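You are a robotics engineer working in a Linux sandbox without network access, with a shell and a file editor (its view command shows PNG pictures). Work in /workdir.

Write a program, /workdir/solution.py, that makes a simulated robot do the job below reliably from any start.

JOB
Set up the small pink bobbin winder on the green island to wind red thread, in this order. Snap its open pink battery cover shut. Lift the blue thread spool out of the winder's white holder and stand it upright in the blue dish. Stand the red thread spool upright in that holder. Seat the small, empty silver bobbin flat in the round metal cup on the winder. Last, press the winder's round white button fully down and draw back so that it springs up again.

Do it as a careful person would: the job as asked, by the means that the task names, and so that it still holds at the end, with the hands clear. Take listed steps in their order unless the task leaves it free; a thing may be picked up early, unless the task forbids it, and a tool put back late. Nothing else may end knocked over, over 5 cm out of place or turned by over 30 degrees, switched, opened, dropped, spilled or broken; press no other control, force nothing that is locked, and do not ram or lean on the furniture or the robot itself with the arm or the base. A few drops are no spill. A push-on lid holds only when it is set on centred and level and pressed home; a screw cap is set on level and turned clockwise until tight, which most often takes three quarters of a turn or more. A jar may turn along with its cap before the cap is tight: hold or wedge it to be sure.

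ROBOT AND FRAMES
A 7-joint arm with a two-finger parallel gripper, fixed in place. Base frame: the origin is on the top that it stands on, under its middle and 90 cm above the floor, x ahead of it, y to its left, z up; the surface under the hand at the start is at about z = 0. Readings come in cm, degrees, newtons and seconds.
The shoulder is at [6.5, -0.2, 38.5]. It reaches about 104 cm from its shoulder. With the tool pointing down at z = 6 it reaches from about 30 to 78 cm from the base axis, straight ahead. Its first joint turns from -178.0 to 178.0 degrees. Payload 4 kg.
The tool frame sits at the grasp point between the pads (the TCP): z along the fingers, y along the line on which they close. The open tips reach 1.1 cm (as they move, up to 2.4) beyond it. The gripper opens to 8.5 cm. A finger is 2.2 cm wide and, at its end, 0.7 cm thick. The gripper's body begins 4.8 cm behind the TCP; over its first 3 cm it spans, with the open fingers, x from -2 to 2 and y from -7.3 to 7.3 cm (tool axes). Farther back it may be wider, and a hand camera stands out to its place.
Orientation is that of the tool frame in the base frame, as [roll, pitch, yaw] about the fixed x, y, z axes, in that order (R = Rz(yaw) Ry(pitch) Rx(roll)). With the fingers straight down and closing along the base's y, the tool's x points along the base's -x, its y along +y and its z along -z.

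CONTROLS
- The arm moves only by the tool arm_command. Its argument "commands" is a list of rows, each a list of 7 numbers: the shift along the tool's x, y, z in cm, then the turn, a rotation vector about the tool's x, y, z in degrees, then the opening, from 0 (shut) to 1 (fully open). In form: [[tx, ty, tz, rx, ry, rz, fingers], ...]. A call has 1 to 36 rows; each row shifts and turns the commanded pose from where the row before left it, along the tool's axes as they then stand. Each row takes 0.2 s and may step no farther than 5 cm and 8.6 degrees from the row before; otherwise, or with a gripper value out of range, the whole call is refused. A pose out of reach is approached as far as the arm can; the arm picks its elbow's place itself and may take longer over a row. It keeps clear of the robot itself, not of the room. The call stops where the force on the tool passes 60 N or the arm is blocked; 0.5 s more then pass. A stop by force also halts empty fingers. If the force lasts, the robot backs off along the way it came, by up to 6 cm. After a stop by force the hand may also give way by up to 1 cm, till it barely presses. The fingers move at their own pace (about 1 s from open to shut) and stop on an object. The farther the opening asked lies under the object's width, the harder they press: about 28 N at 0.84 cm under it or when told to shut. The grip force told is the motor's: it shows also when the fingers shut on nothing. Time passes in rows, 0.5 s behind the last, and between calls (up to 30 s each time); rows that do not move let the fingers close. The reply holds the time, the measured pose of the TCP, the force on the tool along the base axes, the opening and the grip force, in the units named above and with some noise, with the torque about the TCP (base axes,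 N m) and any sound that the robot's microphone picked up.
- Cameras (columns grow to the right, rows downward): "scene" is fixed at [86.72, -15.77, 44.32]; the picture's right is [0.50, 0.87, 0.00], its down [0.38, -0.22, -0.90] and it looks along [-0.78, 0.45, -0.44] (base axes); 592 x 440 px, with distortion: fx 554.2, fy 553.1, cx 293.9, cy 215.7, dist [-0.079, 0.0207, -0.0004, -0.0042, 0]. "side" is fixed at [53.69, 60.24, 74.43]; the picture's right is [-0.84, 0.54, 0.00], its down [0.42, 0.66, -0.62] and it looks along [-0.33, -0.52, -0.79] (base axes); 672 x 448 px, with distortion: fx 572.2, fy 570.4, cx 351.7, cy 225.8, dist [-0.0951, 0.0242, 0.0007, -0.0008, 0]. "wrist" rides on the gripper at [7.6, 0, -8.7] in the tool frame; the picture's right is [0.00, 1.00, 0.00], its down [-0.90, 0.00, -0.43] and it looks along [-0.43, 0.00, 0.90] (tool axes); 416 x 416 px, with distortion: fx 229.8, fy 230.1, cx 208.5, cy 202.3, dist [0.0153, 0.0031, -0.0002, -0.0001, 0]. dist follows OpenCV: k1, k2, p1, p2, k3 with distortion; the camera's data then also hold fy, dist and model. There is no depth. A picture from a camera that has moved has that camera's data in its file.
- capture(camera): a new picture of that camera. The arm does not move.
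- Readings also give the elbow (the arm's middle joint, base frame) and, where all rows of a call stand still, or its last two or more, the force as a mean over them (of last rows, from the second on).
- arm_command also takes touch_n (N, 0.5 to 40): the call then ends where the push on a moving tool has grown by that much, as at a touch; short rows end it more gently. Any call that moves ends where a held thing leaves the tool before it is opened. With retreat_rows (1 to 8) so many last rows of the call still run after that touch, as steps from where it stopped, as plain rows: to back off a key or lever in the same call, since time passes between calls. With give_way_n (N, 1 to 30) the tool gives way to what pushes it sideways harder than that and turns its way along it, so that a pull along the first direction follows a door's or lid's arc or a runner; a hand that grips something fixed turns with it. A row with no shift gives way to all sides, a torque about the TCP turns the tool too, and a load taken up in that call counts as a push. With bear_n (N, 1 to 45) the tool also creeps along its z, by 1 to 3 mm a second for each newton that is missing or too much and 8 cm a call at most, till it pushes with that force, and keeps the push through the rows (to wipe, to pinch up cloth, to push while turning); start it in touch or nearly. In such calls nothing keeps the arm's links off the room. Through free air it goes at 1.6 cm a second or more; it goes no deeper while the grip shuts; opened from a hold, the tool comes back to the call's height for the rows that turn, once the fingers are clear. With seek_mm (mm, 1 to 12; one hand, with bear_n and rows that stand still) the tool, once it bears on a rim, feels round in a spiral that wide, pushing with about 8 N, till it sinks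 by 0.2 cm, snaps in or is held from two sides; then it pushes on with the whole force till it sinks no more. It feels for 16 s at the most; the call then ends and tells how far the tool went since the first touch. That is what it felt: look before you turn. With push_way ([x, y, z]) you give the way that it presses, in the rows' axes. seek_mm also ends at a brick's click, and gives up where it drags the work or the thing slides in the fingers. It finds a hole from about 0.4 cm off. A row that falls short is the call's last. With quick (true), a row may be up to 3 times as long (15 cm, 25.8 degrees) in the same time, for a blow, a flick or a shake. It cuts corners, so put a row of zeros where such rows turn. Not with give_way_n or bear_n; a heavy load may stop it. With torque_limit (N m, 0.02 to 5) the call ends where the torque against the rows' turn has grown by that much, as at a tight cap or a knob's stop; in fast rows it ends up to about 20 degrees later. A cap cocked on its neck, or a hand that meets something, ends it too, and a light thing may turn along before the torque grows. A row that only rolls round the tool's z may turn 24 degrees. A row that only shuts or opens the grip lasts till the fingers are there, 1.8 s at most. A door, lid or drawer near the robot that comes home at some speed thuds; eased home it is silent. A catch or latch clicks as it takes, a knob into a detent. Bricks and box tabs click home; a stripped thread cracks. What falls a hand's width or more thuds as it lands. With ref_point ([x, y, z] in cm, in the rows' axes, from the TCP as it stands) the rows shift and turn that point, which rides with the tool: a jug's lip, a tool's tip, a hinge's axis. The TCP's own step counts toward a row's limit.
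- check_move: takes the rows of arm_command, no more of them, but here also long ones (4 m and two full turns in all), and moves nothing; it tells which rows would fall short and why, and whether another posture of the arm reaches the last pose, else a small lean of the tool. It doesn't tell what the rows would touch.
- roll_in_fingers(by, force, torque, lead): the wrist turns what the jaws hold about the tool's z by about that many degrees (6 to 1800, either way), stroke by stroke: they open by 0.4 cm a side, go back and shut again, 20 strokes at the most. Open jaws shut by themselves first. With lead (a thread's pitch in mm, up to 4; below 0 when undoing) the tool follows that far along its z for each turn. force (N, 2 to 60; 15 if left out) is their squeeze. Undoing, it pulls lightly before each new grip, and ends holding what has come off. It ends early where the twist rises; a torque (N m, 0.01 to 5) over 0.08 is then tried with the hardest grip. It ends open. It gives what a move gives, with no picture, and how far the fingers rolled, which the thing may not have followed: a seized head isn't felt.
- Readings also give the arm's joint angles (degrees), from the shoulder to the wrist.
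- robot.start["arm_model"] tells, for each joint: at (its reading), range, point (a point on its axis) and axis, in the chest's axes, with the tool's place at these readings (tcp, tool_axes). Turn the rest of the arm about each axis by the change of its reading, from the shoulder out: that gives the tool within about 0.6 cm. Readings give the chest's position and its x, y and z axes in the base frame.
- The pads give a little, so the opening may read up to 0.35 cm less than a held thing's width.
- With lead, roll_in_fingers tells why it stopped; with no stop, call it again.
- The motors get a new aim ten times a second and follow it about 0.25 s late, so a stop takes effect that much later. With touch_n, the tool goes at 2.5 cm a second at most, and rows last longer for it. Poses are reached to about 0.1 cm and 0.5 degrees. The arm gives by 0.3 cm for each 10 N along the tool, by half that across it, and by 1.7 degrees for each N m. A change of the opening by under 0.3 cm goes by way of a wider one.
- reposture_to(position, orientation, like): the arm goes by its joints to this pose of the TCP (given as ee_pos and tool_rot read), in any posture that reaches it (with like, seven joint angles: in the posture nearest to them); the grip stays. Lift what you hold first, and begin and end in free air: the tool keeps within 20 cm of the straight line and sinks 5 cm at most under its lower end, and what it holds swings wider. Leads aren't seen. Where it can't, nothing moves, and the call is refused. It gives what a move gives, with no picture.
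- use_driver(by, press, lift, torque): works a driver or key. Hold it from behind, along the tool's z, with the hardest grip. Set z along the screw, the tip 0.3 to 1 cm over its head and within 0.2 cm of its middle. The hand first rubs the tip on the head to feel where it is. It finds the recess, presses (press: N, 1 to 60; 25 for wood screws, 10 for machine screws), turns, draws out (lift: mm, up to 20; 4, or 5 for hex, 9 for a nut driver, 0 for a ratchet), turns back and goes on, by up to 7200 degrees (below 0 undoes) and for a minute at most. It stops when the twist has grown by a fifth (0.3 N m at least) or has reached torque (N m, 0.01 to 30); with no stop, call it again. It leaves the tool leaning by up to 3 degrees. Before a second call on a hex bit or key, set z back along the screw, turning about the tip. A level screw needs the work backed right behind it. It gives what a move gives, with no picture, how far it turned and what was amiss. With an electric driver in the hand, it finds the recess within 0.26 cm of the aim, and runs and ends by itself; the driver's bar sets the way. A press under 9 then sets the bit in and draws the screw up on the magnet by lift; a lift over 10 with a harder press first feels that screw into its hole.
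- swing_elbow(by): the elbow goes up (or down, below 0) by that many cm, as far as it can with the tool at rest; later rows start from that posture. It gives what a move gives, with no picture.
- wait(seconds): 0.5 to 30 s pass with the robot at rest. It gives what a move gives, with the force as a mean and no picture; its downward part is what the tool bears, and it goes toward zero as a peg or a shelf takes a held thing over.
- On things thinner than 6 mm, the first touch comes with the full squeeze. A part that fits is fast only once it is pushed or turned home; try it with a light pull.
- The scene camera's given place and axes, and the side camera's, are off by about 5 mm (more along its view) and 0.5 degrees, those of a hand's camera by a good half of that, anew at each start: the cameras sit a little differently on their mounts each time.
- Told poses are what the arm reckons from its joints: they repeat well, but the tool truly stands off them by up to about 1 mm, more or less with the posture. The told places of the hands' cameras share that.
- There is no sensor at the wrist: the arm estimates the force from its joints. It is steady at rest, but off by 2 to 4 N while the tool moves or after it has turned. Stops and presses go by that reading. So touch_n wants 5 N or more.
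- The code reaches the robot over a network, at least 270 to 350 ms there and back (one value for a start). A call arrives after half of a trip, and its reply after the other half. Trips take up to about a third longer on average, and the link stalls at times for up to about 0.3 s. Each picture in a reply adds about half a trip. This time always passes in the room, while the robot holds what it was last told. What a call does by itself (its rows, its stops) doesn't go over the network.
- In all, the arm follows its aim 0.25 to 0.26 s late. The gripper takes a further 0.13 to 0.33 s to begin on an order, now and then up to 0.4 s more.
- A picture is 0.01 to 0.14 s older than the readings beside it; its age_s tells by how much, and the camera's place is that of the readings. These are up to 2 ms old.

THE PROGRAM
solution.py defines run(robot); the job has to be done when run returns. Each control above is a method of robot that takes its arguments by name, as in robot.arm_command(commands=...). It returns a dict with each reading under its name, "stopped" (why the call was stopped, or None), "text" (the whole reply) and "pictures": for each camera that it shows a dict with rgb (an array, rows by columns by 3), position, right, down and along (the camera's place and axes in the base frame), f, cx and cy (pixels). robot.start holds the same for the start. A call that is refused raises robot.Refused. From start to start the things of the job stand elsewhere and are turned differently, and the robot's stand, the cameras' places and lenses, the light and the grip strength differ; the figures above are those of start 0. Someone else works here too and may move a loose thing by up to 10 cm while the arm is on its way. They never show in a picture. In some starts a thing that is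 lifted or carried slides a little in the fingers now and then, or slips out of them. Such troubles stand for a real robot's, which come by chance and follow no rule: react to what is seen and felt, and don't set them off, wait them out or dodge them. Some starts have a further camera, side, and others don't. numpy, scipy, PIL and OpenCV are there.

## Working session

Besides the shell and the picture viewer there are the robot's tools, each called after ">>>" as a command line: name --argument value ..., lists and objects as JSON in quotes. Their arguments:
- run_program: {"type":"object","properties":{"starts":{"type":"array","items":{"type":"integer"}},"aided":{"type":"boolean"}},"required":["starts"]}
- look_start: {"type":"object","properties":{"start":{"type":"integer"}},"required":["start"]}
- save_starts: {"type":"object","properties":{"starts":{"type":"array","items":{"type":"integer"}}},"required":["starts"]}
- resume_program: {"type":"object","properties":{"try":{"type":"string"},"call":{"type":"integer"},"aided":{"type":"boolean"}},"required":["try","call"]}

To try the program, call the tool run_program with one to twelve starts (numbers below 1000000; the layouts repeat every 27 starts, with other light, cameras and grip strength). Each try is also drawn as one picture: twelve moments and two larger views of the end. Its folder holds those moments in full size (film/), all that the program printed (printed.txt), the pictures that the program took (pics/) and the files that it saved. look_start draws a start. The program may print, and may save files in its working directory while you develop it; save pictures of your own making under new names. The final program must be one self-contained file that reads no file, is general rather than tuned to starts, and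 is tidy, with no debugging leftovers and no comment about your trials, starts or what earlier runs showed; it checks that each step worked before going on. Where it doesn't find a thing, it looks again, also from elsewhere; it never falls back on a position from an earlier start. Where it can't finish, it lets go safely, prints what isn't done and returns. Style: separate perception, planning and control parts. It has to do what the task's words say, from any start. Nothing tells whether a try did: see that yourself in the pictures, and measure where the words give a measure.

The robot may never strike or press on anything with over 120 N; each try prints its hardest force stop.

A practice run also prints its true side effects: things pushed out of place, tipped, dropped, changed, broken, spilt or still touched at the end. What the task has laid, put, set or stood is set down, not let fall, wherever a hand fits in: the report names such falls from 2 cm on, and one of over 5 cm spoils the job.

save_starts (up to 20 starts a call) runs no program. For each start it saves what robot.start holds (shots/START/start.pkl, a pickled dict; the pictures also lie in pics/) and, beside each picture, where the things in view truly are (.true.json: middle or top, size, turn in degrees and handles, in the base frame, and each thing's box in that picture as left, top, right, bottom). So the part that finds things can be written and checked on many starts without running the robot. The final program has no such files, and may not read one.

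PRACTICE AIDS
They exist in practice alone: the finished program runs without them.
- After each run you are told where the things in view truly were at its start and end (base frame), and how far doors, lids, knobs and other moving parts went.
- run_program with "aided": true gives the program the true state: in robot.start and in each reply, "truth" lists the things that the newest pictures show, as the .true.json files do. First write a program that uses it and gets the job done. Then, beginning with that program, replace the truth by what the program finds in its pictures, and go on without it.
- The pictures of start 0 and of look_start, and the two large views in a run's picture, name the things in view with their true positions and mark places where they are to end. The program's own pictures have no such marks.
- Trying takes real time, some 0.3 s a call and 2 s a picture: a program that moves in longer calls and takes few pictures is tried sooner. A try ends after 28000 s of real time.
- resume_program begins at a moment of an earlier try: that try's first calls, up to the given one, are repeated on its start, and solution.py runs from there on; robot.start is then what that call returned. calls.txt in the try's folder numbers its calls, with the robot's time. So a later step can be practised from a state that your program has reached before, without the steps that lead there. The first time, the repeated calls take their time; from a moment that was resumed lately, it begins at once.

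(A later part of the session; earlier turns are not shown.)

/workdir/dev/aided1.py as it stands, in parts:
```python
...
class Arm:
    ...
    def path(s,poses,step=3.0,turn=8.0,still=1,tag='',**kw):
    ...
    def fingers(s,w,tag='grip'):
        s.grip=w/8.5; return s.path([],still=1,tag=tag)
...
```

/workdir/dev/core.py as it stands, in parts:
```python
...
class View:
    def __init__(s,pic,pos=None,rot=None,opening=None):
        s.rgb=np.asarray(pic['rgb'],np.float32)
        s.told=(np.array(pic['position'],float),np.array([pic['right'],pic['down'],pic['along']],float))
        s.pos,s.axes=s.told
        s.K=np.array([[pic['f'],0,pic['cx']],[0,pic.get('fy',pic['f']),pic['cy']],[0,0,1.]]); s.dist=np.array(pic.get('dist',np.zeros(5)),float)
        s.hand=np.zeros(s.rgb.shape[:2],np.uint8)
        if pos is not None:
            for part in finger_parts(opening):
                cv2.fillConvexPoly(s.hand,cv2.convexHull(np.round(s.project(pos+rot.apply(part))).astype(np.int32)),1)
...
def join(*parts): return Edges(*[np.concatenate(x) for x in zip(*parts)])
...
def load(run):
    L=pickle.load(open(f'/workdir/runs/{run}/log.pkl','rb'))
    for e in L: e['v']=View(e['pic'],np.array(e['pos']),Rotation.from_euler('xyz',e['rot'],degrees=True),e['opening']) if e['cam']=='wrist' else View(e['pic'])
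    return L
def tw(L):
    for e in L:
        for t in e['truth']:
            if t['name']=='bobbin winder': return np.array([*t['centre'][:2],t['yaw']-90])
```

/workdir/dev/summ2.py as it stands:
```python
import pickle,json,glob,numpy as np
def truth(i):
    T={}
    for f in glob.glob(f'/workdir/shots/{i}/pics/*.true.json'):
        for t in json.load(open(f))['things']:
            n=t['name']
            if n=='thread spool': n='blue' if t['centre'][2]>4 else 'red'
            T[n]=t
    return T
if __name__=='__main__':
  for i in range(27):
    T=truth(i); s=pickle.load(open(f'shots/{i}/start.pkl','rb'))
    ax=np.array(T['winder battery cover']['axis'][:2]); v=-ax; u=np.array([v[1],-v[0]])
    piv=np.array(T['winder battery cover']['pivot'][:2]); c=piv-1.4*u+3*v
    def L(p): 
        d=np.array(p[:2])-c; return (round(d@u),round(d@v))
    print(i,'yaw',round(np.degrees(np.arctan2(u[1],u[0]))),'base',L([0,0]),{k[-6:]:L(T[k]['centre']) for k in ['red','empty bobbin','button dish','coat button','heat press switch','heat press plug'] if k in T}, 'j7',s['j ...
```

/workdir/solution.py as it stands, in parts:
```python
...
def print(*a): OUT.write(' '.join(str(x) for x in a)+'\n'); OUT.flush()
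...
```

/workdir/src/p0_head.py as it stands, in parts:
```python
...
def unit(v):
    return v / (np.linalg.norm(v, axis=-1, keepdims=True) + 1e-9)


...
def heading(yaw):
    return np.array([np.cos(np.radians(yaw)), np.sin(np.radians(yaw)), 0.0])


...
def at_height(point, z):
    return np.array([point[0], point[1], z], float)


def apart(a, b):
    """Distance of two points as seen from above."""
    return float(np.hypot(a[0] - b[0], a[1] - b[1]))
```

View /workdir/dev/a.png

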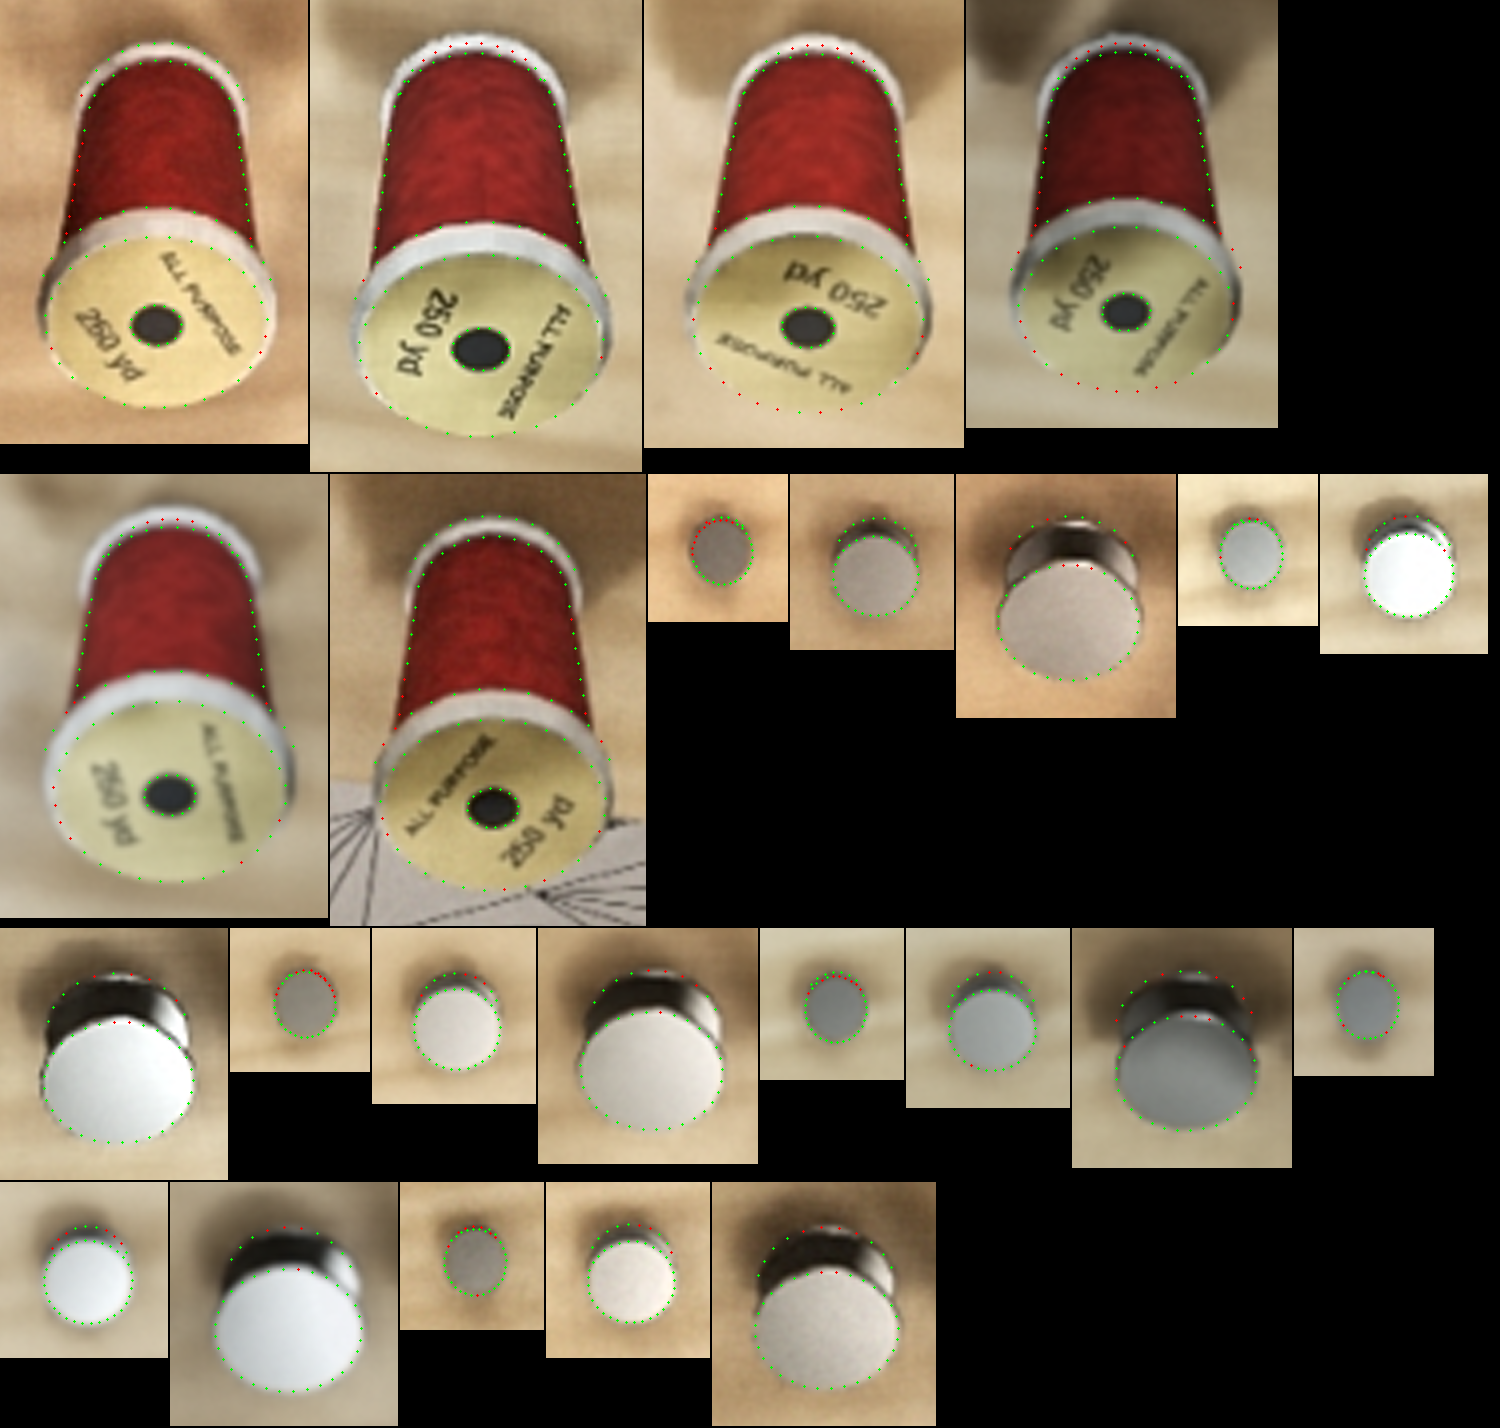

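View /workdir/dev/b.png

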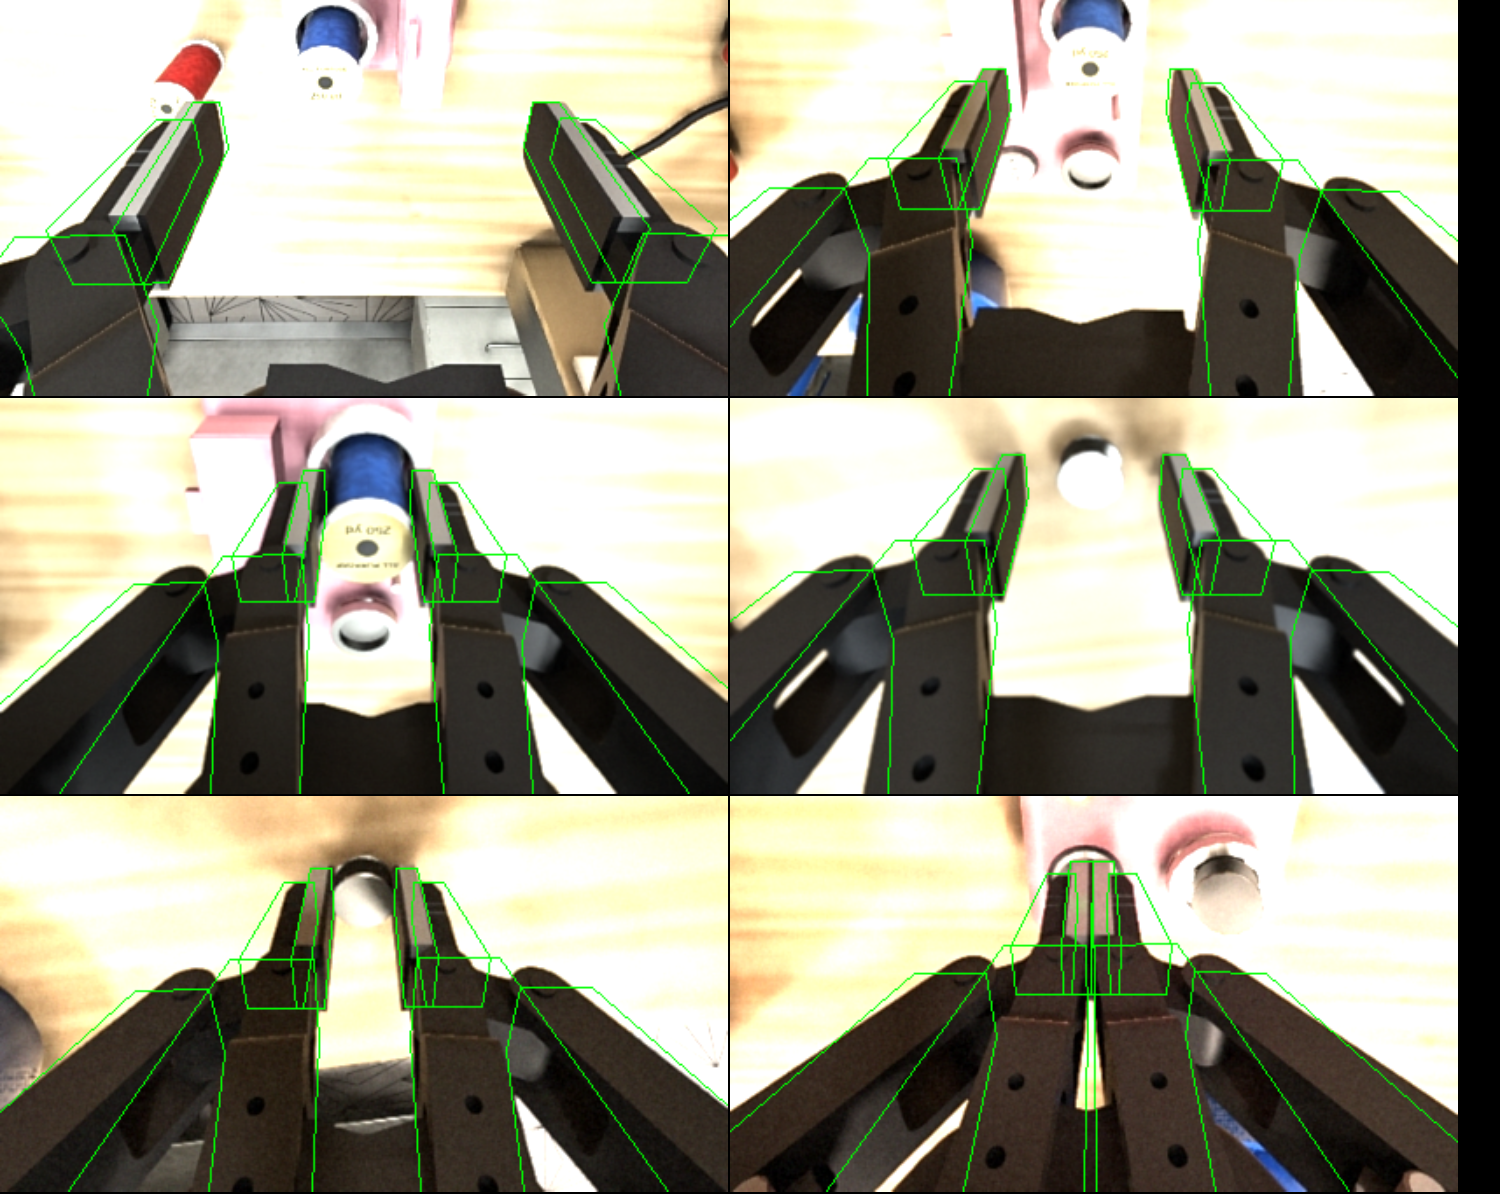

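```bash
cd /workdir; cat > src/p1_shapes.py <<'E'
# ======================================================================== shapes

# Colour contrasts: weights on red, green and blue. ANY stands for a change of any kind.
LIGHT = np.array([1.0, 1.0, 1.0]) / 3
PINK = np.array([1.0, -2.0, 1.0]) / 1.5
RED = np.array([1.0, -0.5, -0.5])
BLUE = np.array([-0.5, -0.5, 1.0])
YELLOW = -BLUE
ANY = np.zeros(3)

# A loose round part. Upright, it is gripped with the TCP grip_height above its foot.
Part = namedtuple('Part', 'name radius height thread grip_height')
BLUE_SPOOL = Part('blue spool', 1.43, 5.0, 'blue', 4.7)
RED_SPOOL = Part('red spool', 1.43, 5.0, 'red', 4.7)
BOBBIN = Part('bobbin', 1.0, 1.2, None, 2.95)

# Where a part is: its middle and the way its axis points.
Pose = namedtuple('Pose', 'centre axis')

DISH_RADIUS, DISH_HEIGHT, DISH_FLOOR = 5.85, 3.6, 0.4
SHOULDER = np.array([6.5, 0.0, 38.5])
FULL_OPENING = 8.5


def standing(part, foot):
    return Pose(foot + UP * part.height / 2, UP)


def foot_of(part, pose):
    return pose.centre - pose.axis * part.height / 2


def tilt_of(pose):
    return float(np.degrees(np.arccos(np.clip(abs(pose.axis[2]), 0, 1))))


class Winder:
    """The winder's layout: u runs across it toward the cover, v along it toward the cup."""
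    HALF_U, HALF_V, TOP, ROUNDING = 4.5, 7.5, 3.6, 0.7
    HOLDER_RIM, CUP_RIM = 5.1, 4.6
    HINGE_U, COVER_V, COVER_TOP = 1.4, -3.0, 5.4
    BUTTON_TRAVEL = 0.3

    def __init__(self, x, y, yaw):
        self.pose = np.array([x, y, yaw], float)
        self.yaw = float(yaw)
        self.centre = np.array([x, y, 0.0])
        self.u, self.v = heading(yaw), heading(yaw + 90)
        self.holder = self.at(-1.8, -4.5, self.TOP)
        self.cup = self.at(-1.8, 4.5, 4.1)
        self.button = self.at(2.4, 4.8, 4.1)
        self.lamp = self.at(2.6, 1.6, 3.65)

    def at(self, u, v, z):
        return self.centre + u * self.u + v * self.v + z * UP

    def covers(self, points, margin=0.0):
        d = np.asarray(points) - self.centre
        return (abs(d @ self.u) < self.HALF_U + margin) & (abs(d @ self.v) < self.HALF_V + margin)


def tip_reach(opening):
    """How far the finger tips stand out beyond the TCP; the fingers swing on links."""
    return float(np.sqrt(5.715 ** 2 - (opening / 2 - 0.6) ** 2) - 3.293)


def corners(xs, ys, zs):
    return np.array([[x, y, z] for x in xs for y in ys for z in zs], float)


def finger_hulls(opening):
    """Convex pieces of the fingers as the wrist camera sees them, in the tool frame."""
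    tip, y = tip_reach(opening), opening / 2
    one = [corners((-0.85, 0.85), (y, y + 0.75), (tip, tip - 3.9)),
           np.vstack([corners((-0.7, 0.7), (y + 0.5, y + 1.4), (tip - 0.5,)),
                      corners((-0.9, 0.9), (y + 0.5, y + 1.9), (tip - 3.9,))]),
           np.vstack([corners((-1.3, 1.3), (y + 0.05, y + 2.0), (tip - 4.2,)),
                      corners((-1.5, 1.5), (0.7 * y, y / 2 + 4.0), (-7.5,))]),
           np.vstack([corners((-1.1, 1.1), (y + 1.8, y + 3.8), (tip - 4.5,)),
                      corners((-1.1, 1.1), (2.0, y / 2 + 6.8), (-8.0,))])]
    return one + [hull * (1, -1, 1) for hull in one] + [corners((-3.0, 2.0), (-3, 3), (-6.2, -8.0))]


E
cat > src/p2_perception.py <<'E'
# ==================================================================== perception

class View:
    """A picture with its camera, its colour classes and the pixels that the fingers hide."""

    def __init__(self, picture, tool=None, opening=None):
        self.rgb = np.asarray(picture['rgb'], np.float32)
        self.told = (np.array(picture['position'], float),
                     np.array([picture['right'], picture['down'], picture['along']], float))
        self.position, self.axes = self.told
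        self.matrix = np.array([[picture['f'], 0, picture['cx']],
                                [0, picture.get('fy', picture['f']), picture['cy']], [0, 0, 1.0]])
        self.distortion = np.array(picture.get('dist', np.zeros(5)), float)
        self.tool, self.opening = tool, opening
        self.hand = np.zeros(self.rgb.shape[:2], np.uint8)
        self.colours = colour_classes(self.rgb)

    def remounted(self, mount):
        """The same view with the camera shifted and turned along its own axes."""
        view = copy.copy(self)
        position, axes = self.told
        view.position = position + mount[:3] @ axes
        view.axes = Rotation.from_rotvec(mount[3:], degrees=True).as_matrix() @ axes
        return view

    def mask_fingers(self):
        position, rotation = self.tool
        self.hand = self.shape(*[position + rotation.apply(h) for h in finger_hulls(self.opening)])
        return self

    def project(self, points):
        q = (np.asarray(points, float) - self.position) @ self.axes.T
        depth = np.maximum(q[..., 2], 0.3)
        x, y = np.clip(q[..., 0] / depth, -9, 9), np.clip(q[..., 1] / depth, -9, 9)
        k1, k2, p1, p2, k3 = self.distortion
        r2 = np.minimum(x * x + y * y, 2.0)
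        gain = 1 + r2 * (k1 + r2 * (k2 + r2 * k3))
        bent = np.stack([x * gain + 2 * p1 * x * y + p2 * (r2 + 2 * x * x),
                         y * gain + 2 * p2 * x * y + p1 * (r2 + 2 * y * y)], -1)
        return bent * np.diag(self.matrix)[:2] + self.matrix[:2, 2]

    def on_plane(self, pixel, z):
        """Where a pixel's ray meets the height z; very far off for a ray that doesn't."""
        flat = cv2.undistortPoints(np.array(pixel, float).reshape(1, 1, 2), self.matrix, self.distortion)
        ray = np.append(flat[0, 0], 1.0) @ self.axes
        return self.position + ray * (z - self.position[2]) / min(ray[2], -1e-3)

    def scale(self, point):
        """Pixels for each cm at a point."""
        return self.matrix[0, 0] / max((point - self.position) @ self.axes[2], 1.0)

    def shape(self, *hulls):
        """The pixels that these convex bodies cover."""
        mask = np.zeros(self.rgb.shape[:2], np.uint8)
        for hull in hulls:
            cv2.fillConvexPoly(mask, cv2.convexHull(np.round(self.project(hull)).astype(np.int32)), 1)
        return mask

    def shows(self, points):
        """Which points are in the picture and clear of the fingers."""
        return sample(self.hand, self.project(np.atleast_2d(points))[None], 1)[0] == 0

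    def share(self, colour, points):
        """The share of the visible ones among these points that have this colour."""
        seen = self.shows(points)
        return float(sample(self.colours[colour], self.project(points)[None])[0][seen].sum() / max(seen.sum(), 1))


def sample(image, pixels, outside=0):
    """The image's values at a table of pixel places."""
    return cv2.remap(image, pixels.astype(np.float32), None, cv2.INTER_LINEAR, borderValue=outside)


def colour_classes(rgb):
    """Masks of wood, pink, red and blue. The wooden top serves as the colour reference."""
    r, g, b = np.moveaxis(cv2.GaussianBlur(rgb, (0, 0), 0.8), -1, 0)
    total = r + g + b + 12.0
    pinkness, warmth = (r + b - 2 * g) / total, (r - b) / total
    likely = (total > 330) & (abs(pinkness + 0.025) < 0.04) & (warmth > 0.035) & (warmth < 0.22)
    usual = (-0.026, 0.1, 560.0)
    if likely.sum() > 2000:
        usual = [np.median(channel[likely]) for channel in (pinkness, warmth, total)]
    pinkness, warmth, light = pinkness - usual[0], warmth - usual[1], total / usual[2]
    masks = dict(
        wood=(abs(pinkness) < 0.03) & (warmth > -0.045) & (warmth < 0.13) & (light > 0.25),
        pink=(pinkness > 0.042) & (pinkness < 0.22) & (warmth > -0.11) & (warmth < 0.14) & (light > 0.4),
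        red=(pinkness > 0.22) & (warmth > 0.14),
        blue=(warmth < -0.22) & (b > 25))
    return {name: mask.astype(np.uint8) for name, mask in masks.items()}


def blobs(view, mask, z, least, most):
    """Patches of a mask within the arm's reach: their middles at height z and areas in cm^2."""
    _, _, stats, middles = cv2.connectedComponentsWithStats(mask & (1 - view.hand))
    found = []
    for pixels, middle in zip(stats[1:, cv2.CC_STAT_AREA], middles[1:]):
        if pixels >= 6:
            point = view.on_plane(middle, z)
            area = pixels / view.scale(point) ** 2
            if least < area < most and within_reach(point):
                found.append((point, area))
    return sorted(found, key=lambda blob: -blob[1])


def within_reach(point):
    return 17 < apart(point, (0, 0)) < 88 and point[0] > -35


# ---- Outlines: points on a thing's edges, each with the contrast that falls off outward.

Outline = namedtuple('Outline', 'points tangents outward contrast visible')


def joined(*outlines):
    return Outline(*[np.concatenate(field) for field in zip(*outlines)])


def spokes(axis, count):
    first = unit(np.cross(axis, [0.6, 0.48, 0.64]))
    angles = np.linspace(0, 2 * np.pi, count, endpoint=False)[:, None]
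    return np.cos(angles) * first + np.sin(angles) * np.cross(axis, first)


def circle(view, centre, axis, radius, contrast, half=None, count=32):
    """A circle, or its half that is 'near' to the camera or 'far' from it."""
    outward = spokes(axis, count)
    points = centre + radius * outward
    facing = np.sum(outward * unit(view.position - points), axis=1)
    visible = {None: np.ones(count, bool), 'near': facing > 0.03, 'far': facing < 0}[half]
    return Outline(points, np.cross(axis, outward), outward, np.tile(contrast, (count, 1)), visible)


def flank(view, start, end, radius, side, contrast, count):
    """The silhouette line of a rod on one of its sides."""
    along = unit(end - start)
    toward = np.cross(np.cross(along, view.position - start), along)
    across = unit(np.cross(along, toward))
    sine = min(radius / np.linalg.norm(toward), 1.0)
    outward = sine * unit(toward) + np.sqrt(1 - sine ** 2) * across * np.sign(across @ side)
    points = np.linspace(start, end, count) + radius * outward
    return Outline(points, *[np.tile(v, (count, 1)) for v in (along, outward, contrast)], np.ones(count, bool))


def without_hidden(view, outline, posts):
    """Drops the points behind upright cylinders, each given as foot, radius and height."""
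    rays = view.position - outline.points
    visible = outline.visible.copy()
    for foot, radius, height in posts:
        offset = foot - outline.points
        enter, leave = np.maximum(offset[:, 2] / rays[:, 2], 0), (offset[:, 2] + height) / rays[:, 2]
        nearest = np.sum(offset[:, :2] * rays[:, :2], axis=1) / (np.sum(rays[:, :2] ** 2, axis=1) + 1e-9)
        nearest = np.clip(nearest, enter, np.maximum(enter, leave))
        gap = np.linalg.norm((offset - nearest[:, None] * rays)[:, :2], axis=1)
        visible &= (leave <= enter) | (gap > radius)
    return outline._replace(visible=visible)


def winder_outline(view, winder, posts=()):
    sides = []
    for normal, along, depth, length in ((winder.u, winder.v, winder.HALF_U, winder.HALF_V),
                                         (winder.v, winder.u, winder.HALF_V, winder.HALF_U)):
        for outward in (normal, -normal):
            wall_seen = (view.position - winder.centre) @ outward > depth
            radius, z = (0.1, 0.1) if wall_seen else (winder.ROUNDING, winder.TOP - winder.ROUNDING)
            middle, half = winder.centre + (depth - radius) * outward + z * UP, (length - 1) * along
            sides.append(flank(view, middle - half, middle + half, radius, outward, PINK, int(3 * length)))
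    rim = at_height(winder.holder, winder.HOLDER_RIM)
    low = joined(*sides,
                 circle(view, rim, UP, 2.14, -PINK, 'far', 48),
                 circle(view, rim, UP, 1.7, -LIGHT, 'far', 48),
                 circle(view, winder.holder, UP, 2.14, -PINK, 'near', 48),
                 circle(view, at_height(winder.cup, winder.CUP_RIM), UP, 1.6, -PINK, count=48),
                 circle(view, at_height(winder.button, winder.TOP), UP, 1.29, -LIGHT, 'near'),
                 circle(view, at_height(winder.button, 3.9), UP, 1.29, -LIGHT, 'far'),
                 circle(view, winder.lamp, UP, 0.25, -LIGHT, count=10))
    cover = [(winder.at(2.7, winder.COVER_V + v, winder.TOP), 1.5, 1.8) for v in (-1.9, 0, 1.9)]
    low = without_hidden(view, low, cover + [(at_height(winder.button, 3.9), 1.15, 0.15)])
    return without_hidden(view, joined(low, circle(view, winder.button, UP, 1.05, LIGHT, 'far')), posts)


def dish_outline(view, centre, posts=()):
    return without_hidden(view, circle(view, at_height(centre, DISH_HEIGHT), UP, DISH_RADIUS, BLUE, count=72), posts)


def part_outline(view, part, pose):
    axis = pose.axis * np.sign(pose.axis @ (view.position - pose.centre) + 1e-9)
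    top, foot = pose.centre + axis * part.height / 2, pose.centre - axis * part.height / 2
    if part.thread is None:
        return joined(circle(view, top, axis, part.radius, ANY, count=40),
                      circle(view, foot, axis, part.radius, ANY, 'near', 16))
    thread = RED if part.thread == 'red' else BLUE
    side = np.cross(axis, view.position - pose.centre)
    end = joined(circle(view, top, axis, 0.3, -LIGHT, count=20), circle(view, top, axis, 1.3, YELLOW, 'near'))
    if axis @ unit(view.position - top) < 0.25:
        end = circle(view, top, axis, part.radius, ANY, 'near', len(end.points))
    return joined(end,
                  circle(view, top - 0.33 * axis, axis, 1.46, LIGHT, 'near'),
                  circle(view, foot + 0.35 * axis, axis, 1.27, -LIGHT, 'near'),
                  *[flank(view, foot + 0.8 * axis, top - 1.3 * axis, 1.27, s * side, thread, 8) for s in (-1, 1)])


def post_of(part, pose):
    """An upright cylinder that stands for a part where it hides other things."""
    return foot_of(part, pose), part.radius + 0.2, part.height


# ---- Matching outlines to pictures.

def image_normals(view, outline):
    pixels = view.project(outline.points)
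    tangents = unit(view.project(outline.points + 0.02 * outline.tangents) - pixels)
    normals = tangents[:, ::-1] * (1, -1)
    outward = view.project(outline.points + 0.02 * outline.outward) - pixels
    return pixels, normals * np.sign(np.sum(normals * outward, axis=1, keepdims=True))


def edge_strength(step, contrast):
    """The size of colour steps (points by places by colours) in each point's contrast."""
    return np.where(contrast.any(axis=1)[:, None], np.einsum('npc,nc->np', step, contrast),
                    np.linalg.norm(step, axis=2) / 1.7)


def nearest_edges(view, outline, reach):
    """Searches across the outline: the edges' places, normals and weights, and what is in sight."""
    pixels, normals = image_normals(view, outline)
    offsets = np.arange(-reach - 1.5, reach + 1.6, 0.5)
    lines = pixels[:, None] + offsets[:, None] * normals[:, None]
    along = (normals[:, ::-1] * (1, -1))[:, None]
    profile = sum(sample(view.rgb, lines + k * along) for k in (-1, 0, 1)) / 3
    strength = edge_strength(profile[:, :-4] - profile[:, 4:], outline.contrast)
    before, middle, after, offsets = strength[:, :-2], strength[:, 1:-1], strength[:, 2:], offsets[3:-3]
    peaks = middle * ((middle >= before) & (middle > after) & (middle > 8))
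    best = np.arange(len(pixels)), np.argmax(peaks * np.exp(-0.5 * (offsets / reach) ** 2), axis=1)
    bend = np.minimum(before[best] - 2 * middle[best] + after[best], -1e-6)
    near_fingers = sample(view.hand, pixels[:, None] + np.array([[-2.0], [0.0], [2.0]]) * normals[:, None], 1)
    in_sight = outline.visible & ~near_fingers.any(axis=1)
    weights = np.minimum(peaks[best] / 25, 1) * in_sight
    shift = np.where(weights > 0, offsets[best[1]] + 0.25 * (before[best] - after[best]) / bend, 0)
    return pixels + shift[:, None] * normals, normals, weights, in_sight


def fit(model, prior, spread, reaches=(4, 3, 2, 2)):
    """Robustly fits the values of model(values) -> [(view, outline), ...] to the pictures' edges.

    Gives the values and their support: the share of the outline that lies on an edge.
    """
    prior, stiffness = np.array(prior, float), np.array(spread, float) ** -2
    values = prior.copy()
    for reach in reaches:
        matches = [nearest_edges(view, outline, reach) for view, outline in model(values)]
        edges, normals, weights, in_sight = [np.concatenate(field) for field in zip(*matches)]

        def misses(at):
            pixels = np.concatenate([view.project(outline.points) for view, outline in model(at)])
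            return np.sum(normals * (pixels - edges), axis=1)

        now = misses(values)
        slopes = np.stack([(misses(values + 1e-3 * e) - now) / 1e-3 for e in np.eye(len(values))], axis=1)
        slopes[np.abs(slopes).max(axis=1) > 300] = 0
        change = np.zeros(len(values))
        for width in reach / np.array([2.0, 3.0, 4.0, 4.0, 4.0]):
            miss = now + slopes @ change
            trust = weights / (1 + (miss / width) ** 2) ** 2
            change -= np.linalg.solve((slopes.T * trust) @ slopes + np.diag(stiffness),
                                      slopes.T @ (trust * miss) + stiffness * (values + change - prior))
        values = values + change
    on_edge = (weights > 0) & (np.abs(now + slopes @ change) < 1)
    return values, float(on_edge.sum() / max(in_sight.sum(), 20))


def scan(view, outline, anchor, span):
    """Slides an outline over the picture by up to span cm: the best score and the anchor's place."""
    pixels, normals = [field[outline.visible] for field in image_normals(view, outline)]
    if len(pixels) < 8:
        return 0.0, anchor
    reach = span * view.scale(anchor)
    steps = np.linspace(-reach, reach, min(2 * int(reach / 1.2) + 1, 61))
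    shifts = np.stack(np.meshgrid(steps, steps), -1).reshape(1, -1, 2)
    gap = max(1.3, 0.8 * reach / 30) * normals[:, None]
    places = pixels[:, None] + shifts
    step = sample(view.rgb, places - gap) - sample(view.rgb, places + gap)
    in_sight = (sample(view.hand, places - gap, 1) | sample(view.hand, places + gap, 1)) == 0
    votes = np.clip(edge_strength(step, outline.contrast[outline.visible]) / 25, -0.5, 1) * in_sight
    scores = votes.sum(axis=0) / np.maximum(in_sight.sum(axis=0), 0.7 * len(pixels))
    best = int(np.argmax(scores))
    return float(scores[best]), view.on_plane(view.project(anchor) + shifts[0, best], anchor[2])


# ---- The winder.

def winder_hints(view):
    """Places where the picture shows a pink patch of about the winder's size."""
    mask = cv2.morphologyEx(view.colours['pink'], cv2.MORPH_OPEN, np.ones((3, 3), np.uint8))
    return [point for point, _ in blobs(view, mask, 2.8, 12, 220)]


def find_winder(view):
    for hint in winder_hints(view)[:3]:
        trials = []
        for yaw in range(0, 360, 6):
            score, place = scan(view, winder_outline(view, Winder(*hint[:2], yaw)), at_height(hint, Winder.TOP), 3.0)
            trials.append((score, *place[:2], yaw))
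        fits = [refit_winder(view, Winder(*trial[1:]), loose=True) for trial in sorted(trials)[-4:]]
        winder, support = max(fits, key=lambda result: result[1])
        if support > 0.5:
            return winder
    return None


def refit_winder(view, winder, posts=(), loose=False):
    spread, reaches = ((2, 2, 6), (6, 4, 3, 2, 2)) if loose else ((0.3, 0.3, 0.3), (4, 2, 2))
    pose, support = fit(lambda x: [(view, winder_outline(view, Winder(*x), posts))], winder.pose, spread, reaches)
    return Winder(*pose), support


def calibrate(views, winder):
    """The wrist camera's true seat on its mount, from views of the winder from several sides."""
    def model(x):
        guess, seated = Winder(*x[:3]), [view.remounted(x[3:]) for view in views]
        spool = post_of(BLUE_SPOOL, standing(BLUE_SPOOL, guess.holder))
        return [(view, winder_outline(view, guess, [spool])) for view in seated]

    values, support = fit(model, [*winder.pose, 0, 0, 0, 0, 0, 0], (3, 3, 5, 0.4, 0.4, 0.6, 0.4, 0.4, 0.4),
                          (14, 10, 7, 5, 3, 2, 2))
    return Winder(*values[:3]), values[3:], support


def cover_looks_shut(view, winder):
    """Seen from the side that it shuts toward, the cover hides the dark battery bay."""
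    bay = np.array([winder.at(u, winder.COVER_V + v, winder.COVER_TOP)
                    for u in np.linspace(2.0, 3.6, 5) for v in np.linspace(-2.4, 2.4, 9)])
    return view.share('pink', bay) > 0.9


def lamp_is_lit(view, winder):
    around = winder.lamp + 0.6 * spokes(UP, 8)
    light = sample(view.rgb, view.project(np.vstack([winder.lamp, around]))[None])[0] @ LIGHT
    return light[0] > 0.7 * np.median(light[1:])


# ---- The dish.

def dish_hints(view):
    return [point for point, _ in blobs(view, view.colours['blue'], 2.5, 14, 170)]


def find_dish(view, posts=()):
    """The middle of the dish's floor, or None."""
    for hint in dish_hints(view)[:3]:
        place = at_height(hint, DISH_HEIGHT)
        for span in (5.0, 1.5):
            _, place = scan(view, dish_outline(view, place, posts), place, span)
        xy, support = fit(lambda x: [(view, dish_outline(view, x, posts))], place[:2], (2, 2), (6, 5, 4))
        wall = at_height(xy, DISH_HEIGHT - 0.5) + (DISH_RADIUS - 1.0) * spokes(UP, 36)
        if support > 0.25 and view.shows(wall).mean() > 0.35 and view.share('blue', wall) > 0.55:
            return at_height(xy, DISH_FLOOR)
    return None


# ---- Spools and bobbin.

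def body_of(part, pose, margin=0.0):
    rim = (part.radius + margin) * spokes(pose.axis, 16)
    return np.vstack([pose.centre + side * (part.height / 2 + margin) * pose.axis + rim for side in (-1, 1)])


def fit_part(views, part, pose, spread, reaches=(4, 3, 2, 2), posts=()):
    """Refines a pose; spread tells how unsure its place (level and upward) and its tilt are."""
    turns = spokes(pose.axis, 4)[:2]

    def posed(x):
        return Pose(pose.centre + x[:3], Rotation.from_rotvec(x[3:] @ turns, degrees=True).apply(pose.axis))

    def model(x):
        return [(view, without_hidden(view, part_outline(view, part, posed(x)), posts)) for view in views]

    level, upward, tilt = spread
    values, support = fit(model, np.zeros(5), (level, level, upward, tilt, tilt), reaches)
    return posed(values), support


def spot_hints(view, z=0.9, cell=0.25):
    """Places where a small spot stands out from the wood around it."""
    xs, ys = np.arange(-35, 88, cell), np.arange(-88, 88, cell)
    grid = np.stack(np.broadcast_arrays(xs[None], ys[:, None], z), -1)
    pixels = view.project(grid)
    flat = sample(view.rgb, pixels)
    odd = np.linalg.norm(flat - cv2.medianBlur(flat.astype(np.uint8), 25), axis=2)
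    odd = np.clip(odd / 45, 0, 1) * (sample(view.hand, pixels, 1) == 0)
    wood = cv2.blur(sample(view.colours['wood'], pixels).astype(np.float32), (25, 25))
    spot = (cv2.blur(odd, (7, 7)) - cv2.blur(odd, (17, 17))) * (wood > 0.45)
    peaks = np.argwhere((spot > 0.2) & (spot == ndimage.maximum_filter(spot, 9)))
    peaks = sorted(map(tuple, peaks), key=lambda peak: -spot[peak])
    return [grid[peak] for peak in peaks if within_reach(grid[peak])][:14]


def part_hints(view, part):
    if part.thread is None:
        return spot_hints(view)
    return [point for point, _ in blobs(view, view.colours[part.thread], 2.2, 0.3, 16)][:6]


def resting_poses(part, place, floor):
    yield standing(part, at_height(place, floor))
    for yaw in range(0, 180, 12):
        yield Pose(at_height(place, floor + part.radius), heading(yaw))


def looks_right(view, part, pose):
    """How well the colours in and around a pose suit the part, from 0 to 1."""
    body = view.shape(body_of(part, pose))
    around = view.shape(body_of(part, pose, 0.6)) & ~view.shape(body_of(part, pose, 0.2)) & ~view.hand
    if part.thread is None:
        plain = view.colours['wood'] | view.colours['pink'] | view.colours['blue']
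        return float(plain[around > 0].sum() / max(around.sum(), 1))
    toward = pose.axis * np.sign(pose.axis @ (view.position - pose.centre))
    end = view.shape(pose.centre + toward * part.height / 2 + part.radius * spokes(toward, 16))
    side, colour = body & ~end & ~view.hand, view.colours[part.thread]
    inside = min(colour[side > 0].sum() / max(0.5 * side.sum(), 1), 1.0)
    return float(inside * (1 - colour[end > 0].sum() / max(end.sum(), 1)))


def sight_part(view, part, hint, floor, span=1.8):
    """The resting pose near a hint that suits the picture best, with its score from 0 to 1."""
    pixel = view.project(hint)
    trials = []
    for pose in resting_poses(part, hint, floor):
        pose = pose._replace(centre=view.on_plane(pixel, pose.centre[2]))
        score, centre = scan(view, part_outline(view, part, pose), pose.centre, span)
        trials.append((score, pose._replace(centre=centre)))
    results = []
    for _, pose in (trials[0], max(trials[1:], key=lambda trial: trial[0])):
        upright = tilt_of(pose) < 45
        pose, support = fit_part([view], part, pose, (0.5, 0.01, 0.1 if upright else 3.0), (2, 2))
        results.append((support * looks_right(view, part, pose) * (1.0 if upright else 0.85), pose))
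    return max(results, key=lambda result: result[0])


E
cat > dev/lib.py <<'E'
import glob,pickle,sys,time
for f in sorted(glob.glob('/workdir/src/p[0-9]*.py')): exec(compile(open(f).read(),f,'exec'))
sys.path.insert(0,'/workdir/dev')
from summ2 import truth
def load(run,mount=None):
    L=pickle.load(open(f'/workdir/runs/{run}/log.pkl','rb'))
    for e in L:
        if e['cam']=='wrist':
            v=View(e['pic'],(np.array(e['pos']),Rotation.from_euler('xyz',e['rot'],degrees=True)),e['opening'])
            e['v']=v.remounted(np.zeros(6) if mount is None else mount).mask_fingers()
        else: e['v']=View(e['pic'])
    return L
def tw(L):
    for e in L:
        for t in e['truth']:
            if t['name']=='bobbin winder': return np.array([*t['centre'][:2],t['yaw']-90])
def draw(view,E,scale=3,box=None,reach=2,pad=10,text=''):
    im=cv2.resize(view.rgb.astype(np.uint8),None,fx=scale,fy=scale,interpolation=cv2.INTER_CUBIC)
    tg,n,w,seen=nearest_edges(view,E,reach); px=view.project(E.points)
    for p,t,k,s in zip(px,tg,w,seen):
        if s: cv2.circle(im,tuple(np.round((p+.5)*scale-.5).astype(int).tolist()),1,(0,255,0) if k>0 and np.linalg.norm(p-t)<1 else (255,0,0),-1)
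    if box is None:
        q=px[seen] if seen.any() else px; box=(*np.maximum(q.min(0)-pad,0).astype(int),*np.maximum(q.max(0)+pad,1).astype(int))
    im=im[box[1]*scale:box[3]*scale,box[0]*scale:box[2]*scale].copy()
    if text and im.size: cv2.putText(im,text,(2,12),0,.42,(0,0,255),1)
    return im
def sheet(ims,out,W=1500):
    from PIL import Image
    x=y=h=0; P=[]
    for im in ims:
        if im.size==0: continue
        if x+im.shape[1]>W: x=0;y+=h;h=0
        P.append((im,x,y)); x+=im.shape[1]+2; h=max(h,im.shape[0]+2)
    S=Image.new('RGB',(W,y+h))
    for im,x,y in P: S.paste(Image.fromarray(im),(x,y))
    S.save(out)
E
cat > dev/t6.py <<'E'
from lib import *
t0=time.time()
for i in range(27):
    T=truth(i); s=pickle.load(open(f'../shots/{i}/start.pkl','rb'))
    ax=np.array(T['winder battery cover']['axis']); v=-ax; u=np.array([v[1],-v[0],0]); c=np.array(T['winder battery cover']['pivot'])-1.4*u+3*v
    for cam in ('scene','side'):
        if cam not in s['pictures']: continue
        V=View(s['pictures'][cam]); f=lambda H,c:[round(apart(h,c)) for h in H]
        out=f"{i} {cam[:2]} W{f(winder_hints(V),c)} D{f(dish_hints(V),T['button dish']['centre'])}"
        for part,key in((RED_SPOOL,'red'),(BOBBIN,'empty bobbin')):
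            R=sorted([sight_part(V,part,h,0) for h in part_hints(V,part)],key=lambda r:-r[0])
            out+=f' {key[-3:]}:'+' '.join(f"{r[0]:.2f}{'L' if tilt_of(r[1])>45 else ''}{'*' if apart(r[1].centre,T[key]['centre'])<3 else ''}" for r in R[:3])
        print(out)
print(time.time()-t0)
E
cd dev; python3 t6.py
```

```text
0 sc W[13, 1, 32] D[4] red:0.37L 0.36L 0.35L bin:0.98* 0.53 0.53L
0 si W[2] D[0, 61] red:0.91* 0.20L 0.12L bin:0.88* 0.88* 0.53L
1 sc W[3] D[6, 73] red:0.86* bin:0.91* 0.87* 0.66
1 si W[1] D[1] red:0.86* 0.08 bin:0.90* 0.78 0.69L
2 sc W[0] D[1] red:0.98* 0.07 bin:0.76* 0.75 0.73L
2 si W[1, 41] D[2] red:0.83* 0.80L 0.06 bin:0.88* 0.72L 0.56
3 sc W[2, 14] D[1] red: bin:0.71L 0.68 0.68
3 si W[4, 3] D[2] red:0.93* 0.12L bin:0.85* 0.46 0.44
4 sc W[3, 14] D[1] red: bin:0.64L 0.58L 0.55
4 si W[2] D[1] red:0.86* 0.26 0.25 bin:0.94* 0.73 0.70
5 sc W[4, 24] D[1] red:0.88* 0.05 bin:0.72L 0.65L* 0.63L
5 si W[1] D[1] red:0.94* 0.01 bin:0.94* 0.81L 0.78L
6 sc W[3, 20] D[2] red:0.69* bin:0.88* 0.76L 0.73L
6 si W[2, 36] D[0] red:0.75* 0.11 0.07 bin:0.94* 0.78L 0.75
7 sc W[5, 11] D[1] red:0.96* 0.04 0.03L bin:0.69* 0.62 0.61
7 si W[1, 43] D[1] red:0.71* 0.27L 0.04L bin:0.75* 0.72 0.69
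8 sc W[4, 16] D[2] red:0.22* bin:0.78L 0.69 0.63L
8 si W[31, 2] D[1] red:0.98* 0.37L 0.29L bin:0.88* 0.88* 0.55
9 sc W[3] D[1] red:0.85* bin:0.92* 0.74L 0.54
9 si W[35, 2, 44] D[1] red:0.64* 0.16L bin:0.78* 0.76* 0.64L
10 sc W[4, 17] D[1] red:1.00* bin:0.90* 0.88* 0.69L
10 si W[39, 2, 42, 47] D[0] red:0.85* 0.27L 0.27 bin:0.81 0.81* 0.72L
11 sc W[6] D[1, 34] red:0.93* 0.35L 0.25L bin:0.76 0.76 0.68L
11 si W[2] D[0] red:0.90* 0.20 0.16L bin:0.75 0.64 0.58
12 sc W[1] D[1] red:1.00* 0.05 0.04 bin:0.76L 0.72L 0.59*
12 si W[0, 21, 39, 36] D[2] red:0.87* 0.15L 0.14 bin:0.85* 0.79 0.51L
13 sc W[2] D[1] red:0.85* 0.06L 0.01 bin:0.96* 0.71 0.59
13 si W[2, 35, 16] D[1] red:0.95* 0.24L 0.12 bin:1.00* 1.00* 0.64
14 sc W[2] D[1] red:0.98* 0.20L bin:0.98* 0.96* 0.62
14 si W[2] D[70, 1, 66] red:0.79* 0.20L 0.09L bin:0.72L 0.69L 0.66L
15 sc W[3] D[2] red:0.88* bin:0.67L 0.67 0.63
15 si W[2] D[1] red:0.95* 0.29 0.27 bin:0.83* 0.73 0.61L
16 sc W[0] D[1] red:0.95* bin:0.67 0.66L 0.54
16 si W[1] D[1] red:0.94* 0.30 0.05 bin:0.98* 0.72 0.67
17 sc W[2, 23] D[1, 56] red:0.96* 0.36 bin:0.86 0.65L 0.61L
17 si W[1, 48] D[72, 1, 76] red:0.10L 0.09 0.03 bin:0.91* 0.74 0.73L
18 sc W[2] D[1] red:0.93* 0.10 0.02L bin:0.81* 0.58 0.52L
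18 si W[2, 22] D[1, 48] red:0.88* 0.33L bin:0.96* 0.96* 0.75L
19 sc W[1] D[0] red:0.70* 0.27 0.08 bin:0.89* 0.85* 0.76L
19 si W[1, 43] D[0] red:0.80* 0.50 bin:0.92* 0.63L 0.53
20 sc W[2, 18] D[1] red:0.81 bin:0.90* 0.90* 0.69
20 si W[2] D[0] red:0.79* 0.37L 0.03L bin:0.96* 0.69 0.67
21 sc W[2] D[1] red:0.95* bin:0.63L 0.55 0.54
21 si W[2] D[0] red:0.96* 0.51L 0.37 bin:0.61L 0.57 0.56
22 sc W[1] D[1] red:0.89* bin:0.78L 0.72L 0.69L
22 si W[42, 1] D[1] red:0.90* bin:0.90* 0.81* 0.64L
23 sc W[1, 15, 53] D[2] red:0.81* 0.35L 0.28L bin:0.71 0.65 0.64
23 si W[2] D[44, 1] red:0.95* bin:0.96* 0.96* 0.77
24 sc W[3, 13] D[1] red:0.96* 0.07 bin:0.88* 0.68L 0.56L
24 si W[2] D[37, 0] red:0.92* bin:0.92* 0.92* 0.83L
25 sc W[5, 13] D[1] red:0.85* 0.05 bin:0.67 0.61L* 0.55L
25 si W[1] D[1] red:0.91* bin:0.90* 0.73L 0.71L
26 sc W[5] D[3] red:0.63 bin:0.88 0.73* 0.56L
26 si W[1] D[2] red:0.93* 0.03 0.02L bin:0.90* 0.85 0.81
47.749237298965454
```

```bash
cd /workdir/dev; cat > t7.py <<'E'
from lib import *
ims=[]; tr=[]
for i in range(27):
    T=truth(i); s=pickle.load(open(f'../shots/{i}/start.pkl','rb'))
    for cam in ('scene','side'):
        V=View(s['pictures'][cam]); c=np.array(T['empty bobbin']['centre'])
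        R=sorted([sight_part(V,BOBBIN,h,0) for h in part_hints(V,BOBBIN)],key=lambda r:-r[0])
        for sc,p in R:
            if sc>.7 and apart(p.centre,c)>3:
                q=V.project(p.centre).astype(int); ims.append(draw(V,part_outline(V,BOBBIN,p),2,(max(q[0]-24,0),max(q[1]-24,0),q[0]+24,q[1]+24),text=f'{i}{cam[:2]} {sc:.2f}'))
        sc=max([r[0] for r in R if apart(r[1].centre,c)<3]+[0]); q=V.project(c).astype(int)
        if sc<.8: tr.append(draw(V,part_outline(V,BOBBIN,Pose(c,UP))._replace(visible=np.zeros(56,bool)),2,(max(q[0]-24,0),max(q[1]-24,0),q[0]+24,q[1]+24),text=f'{i}{cam[:2]} {sc:.2f}'))
sheet(ims+[np.zeros((10,1490,3),np.uint8)]+tr,'a.png')
E
python3 t7.py
```

```text
(no output)
```

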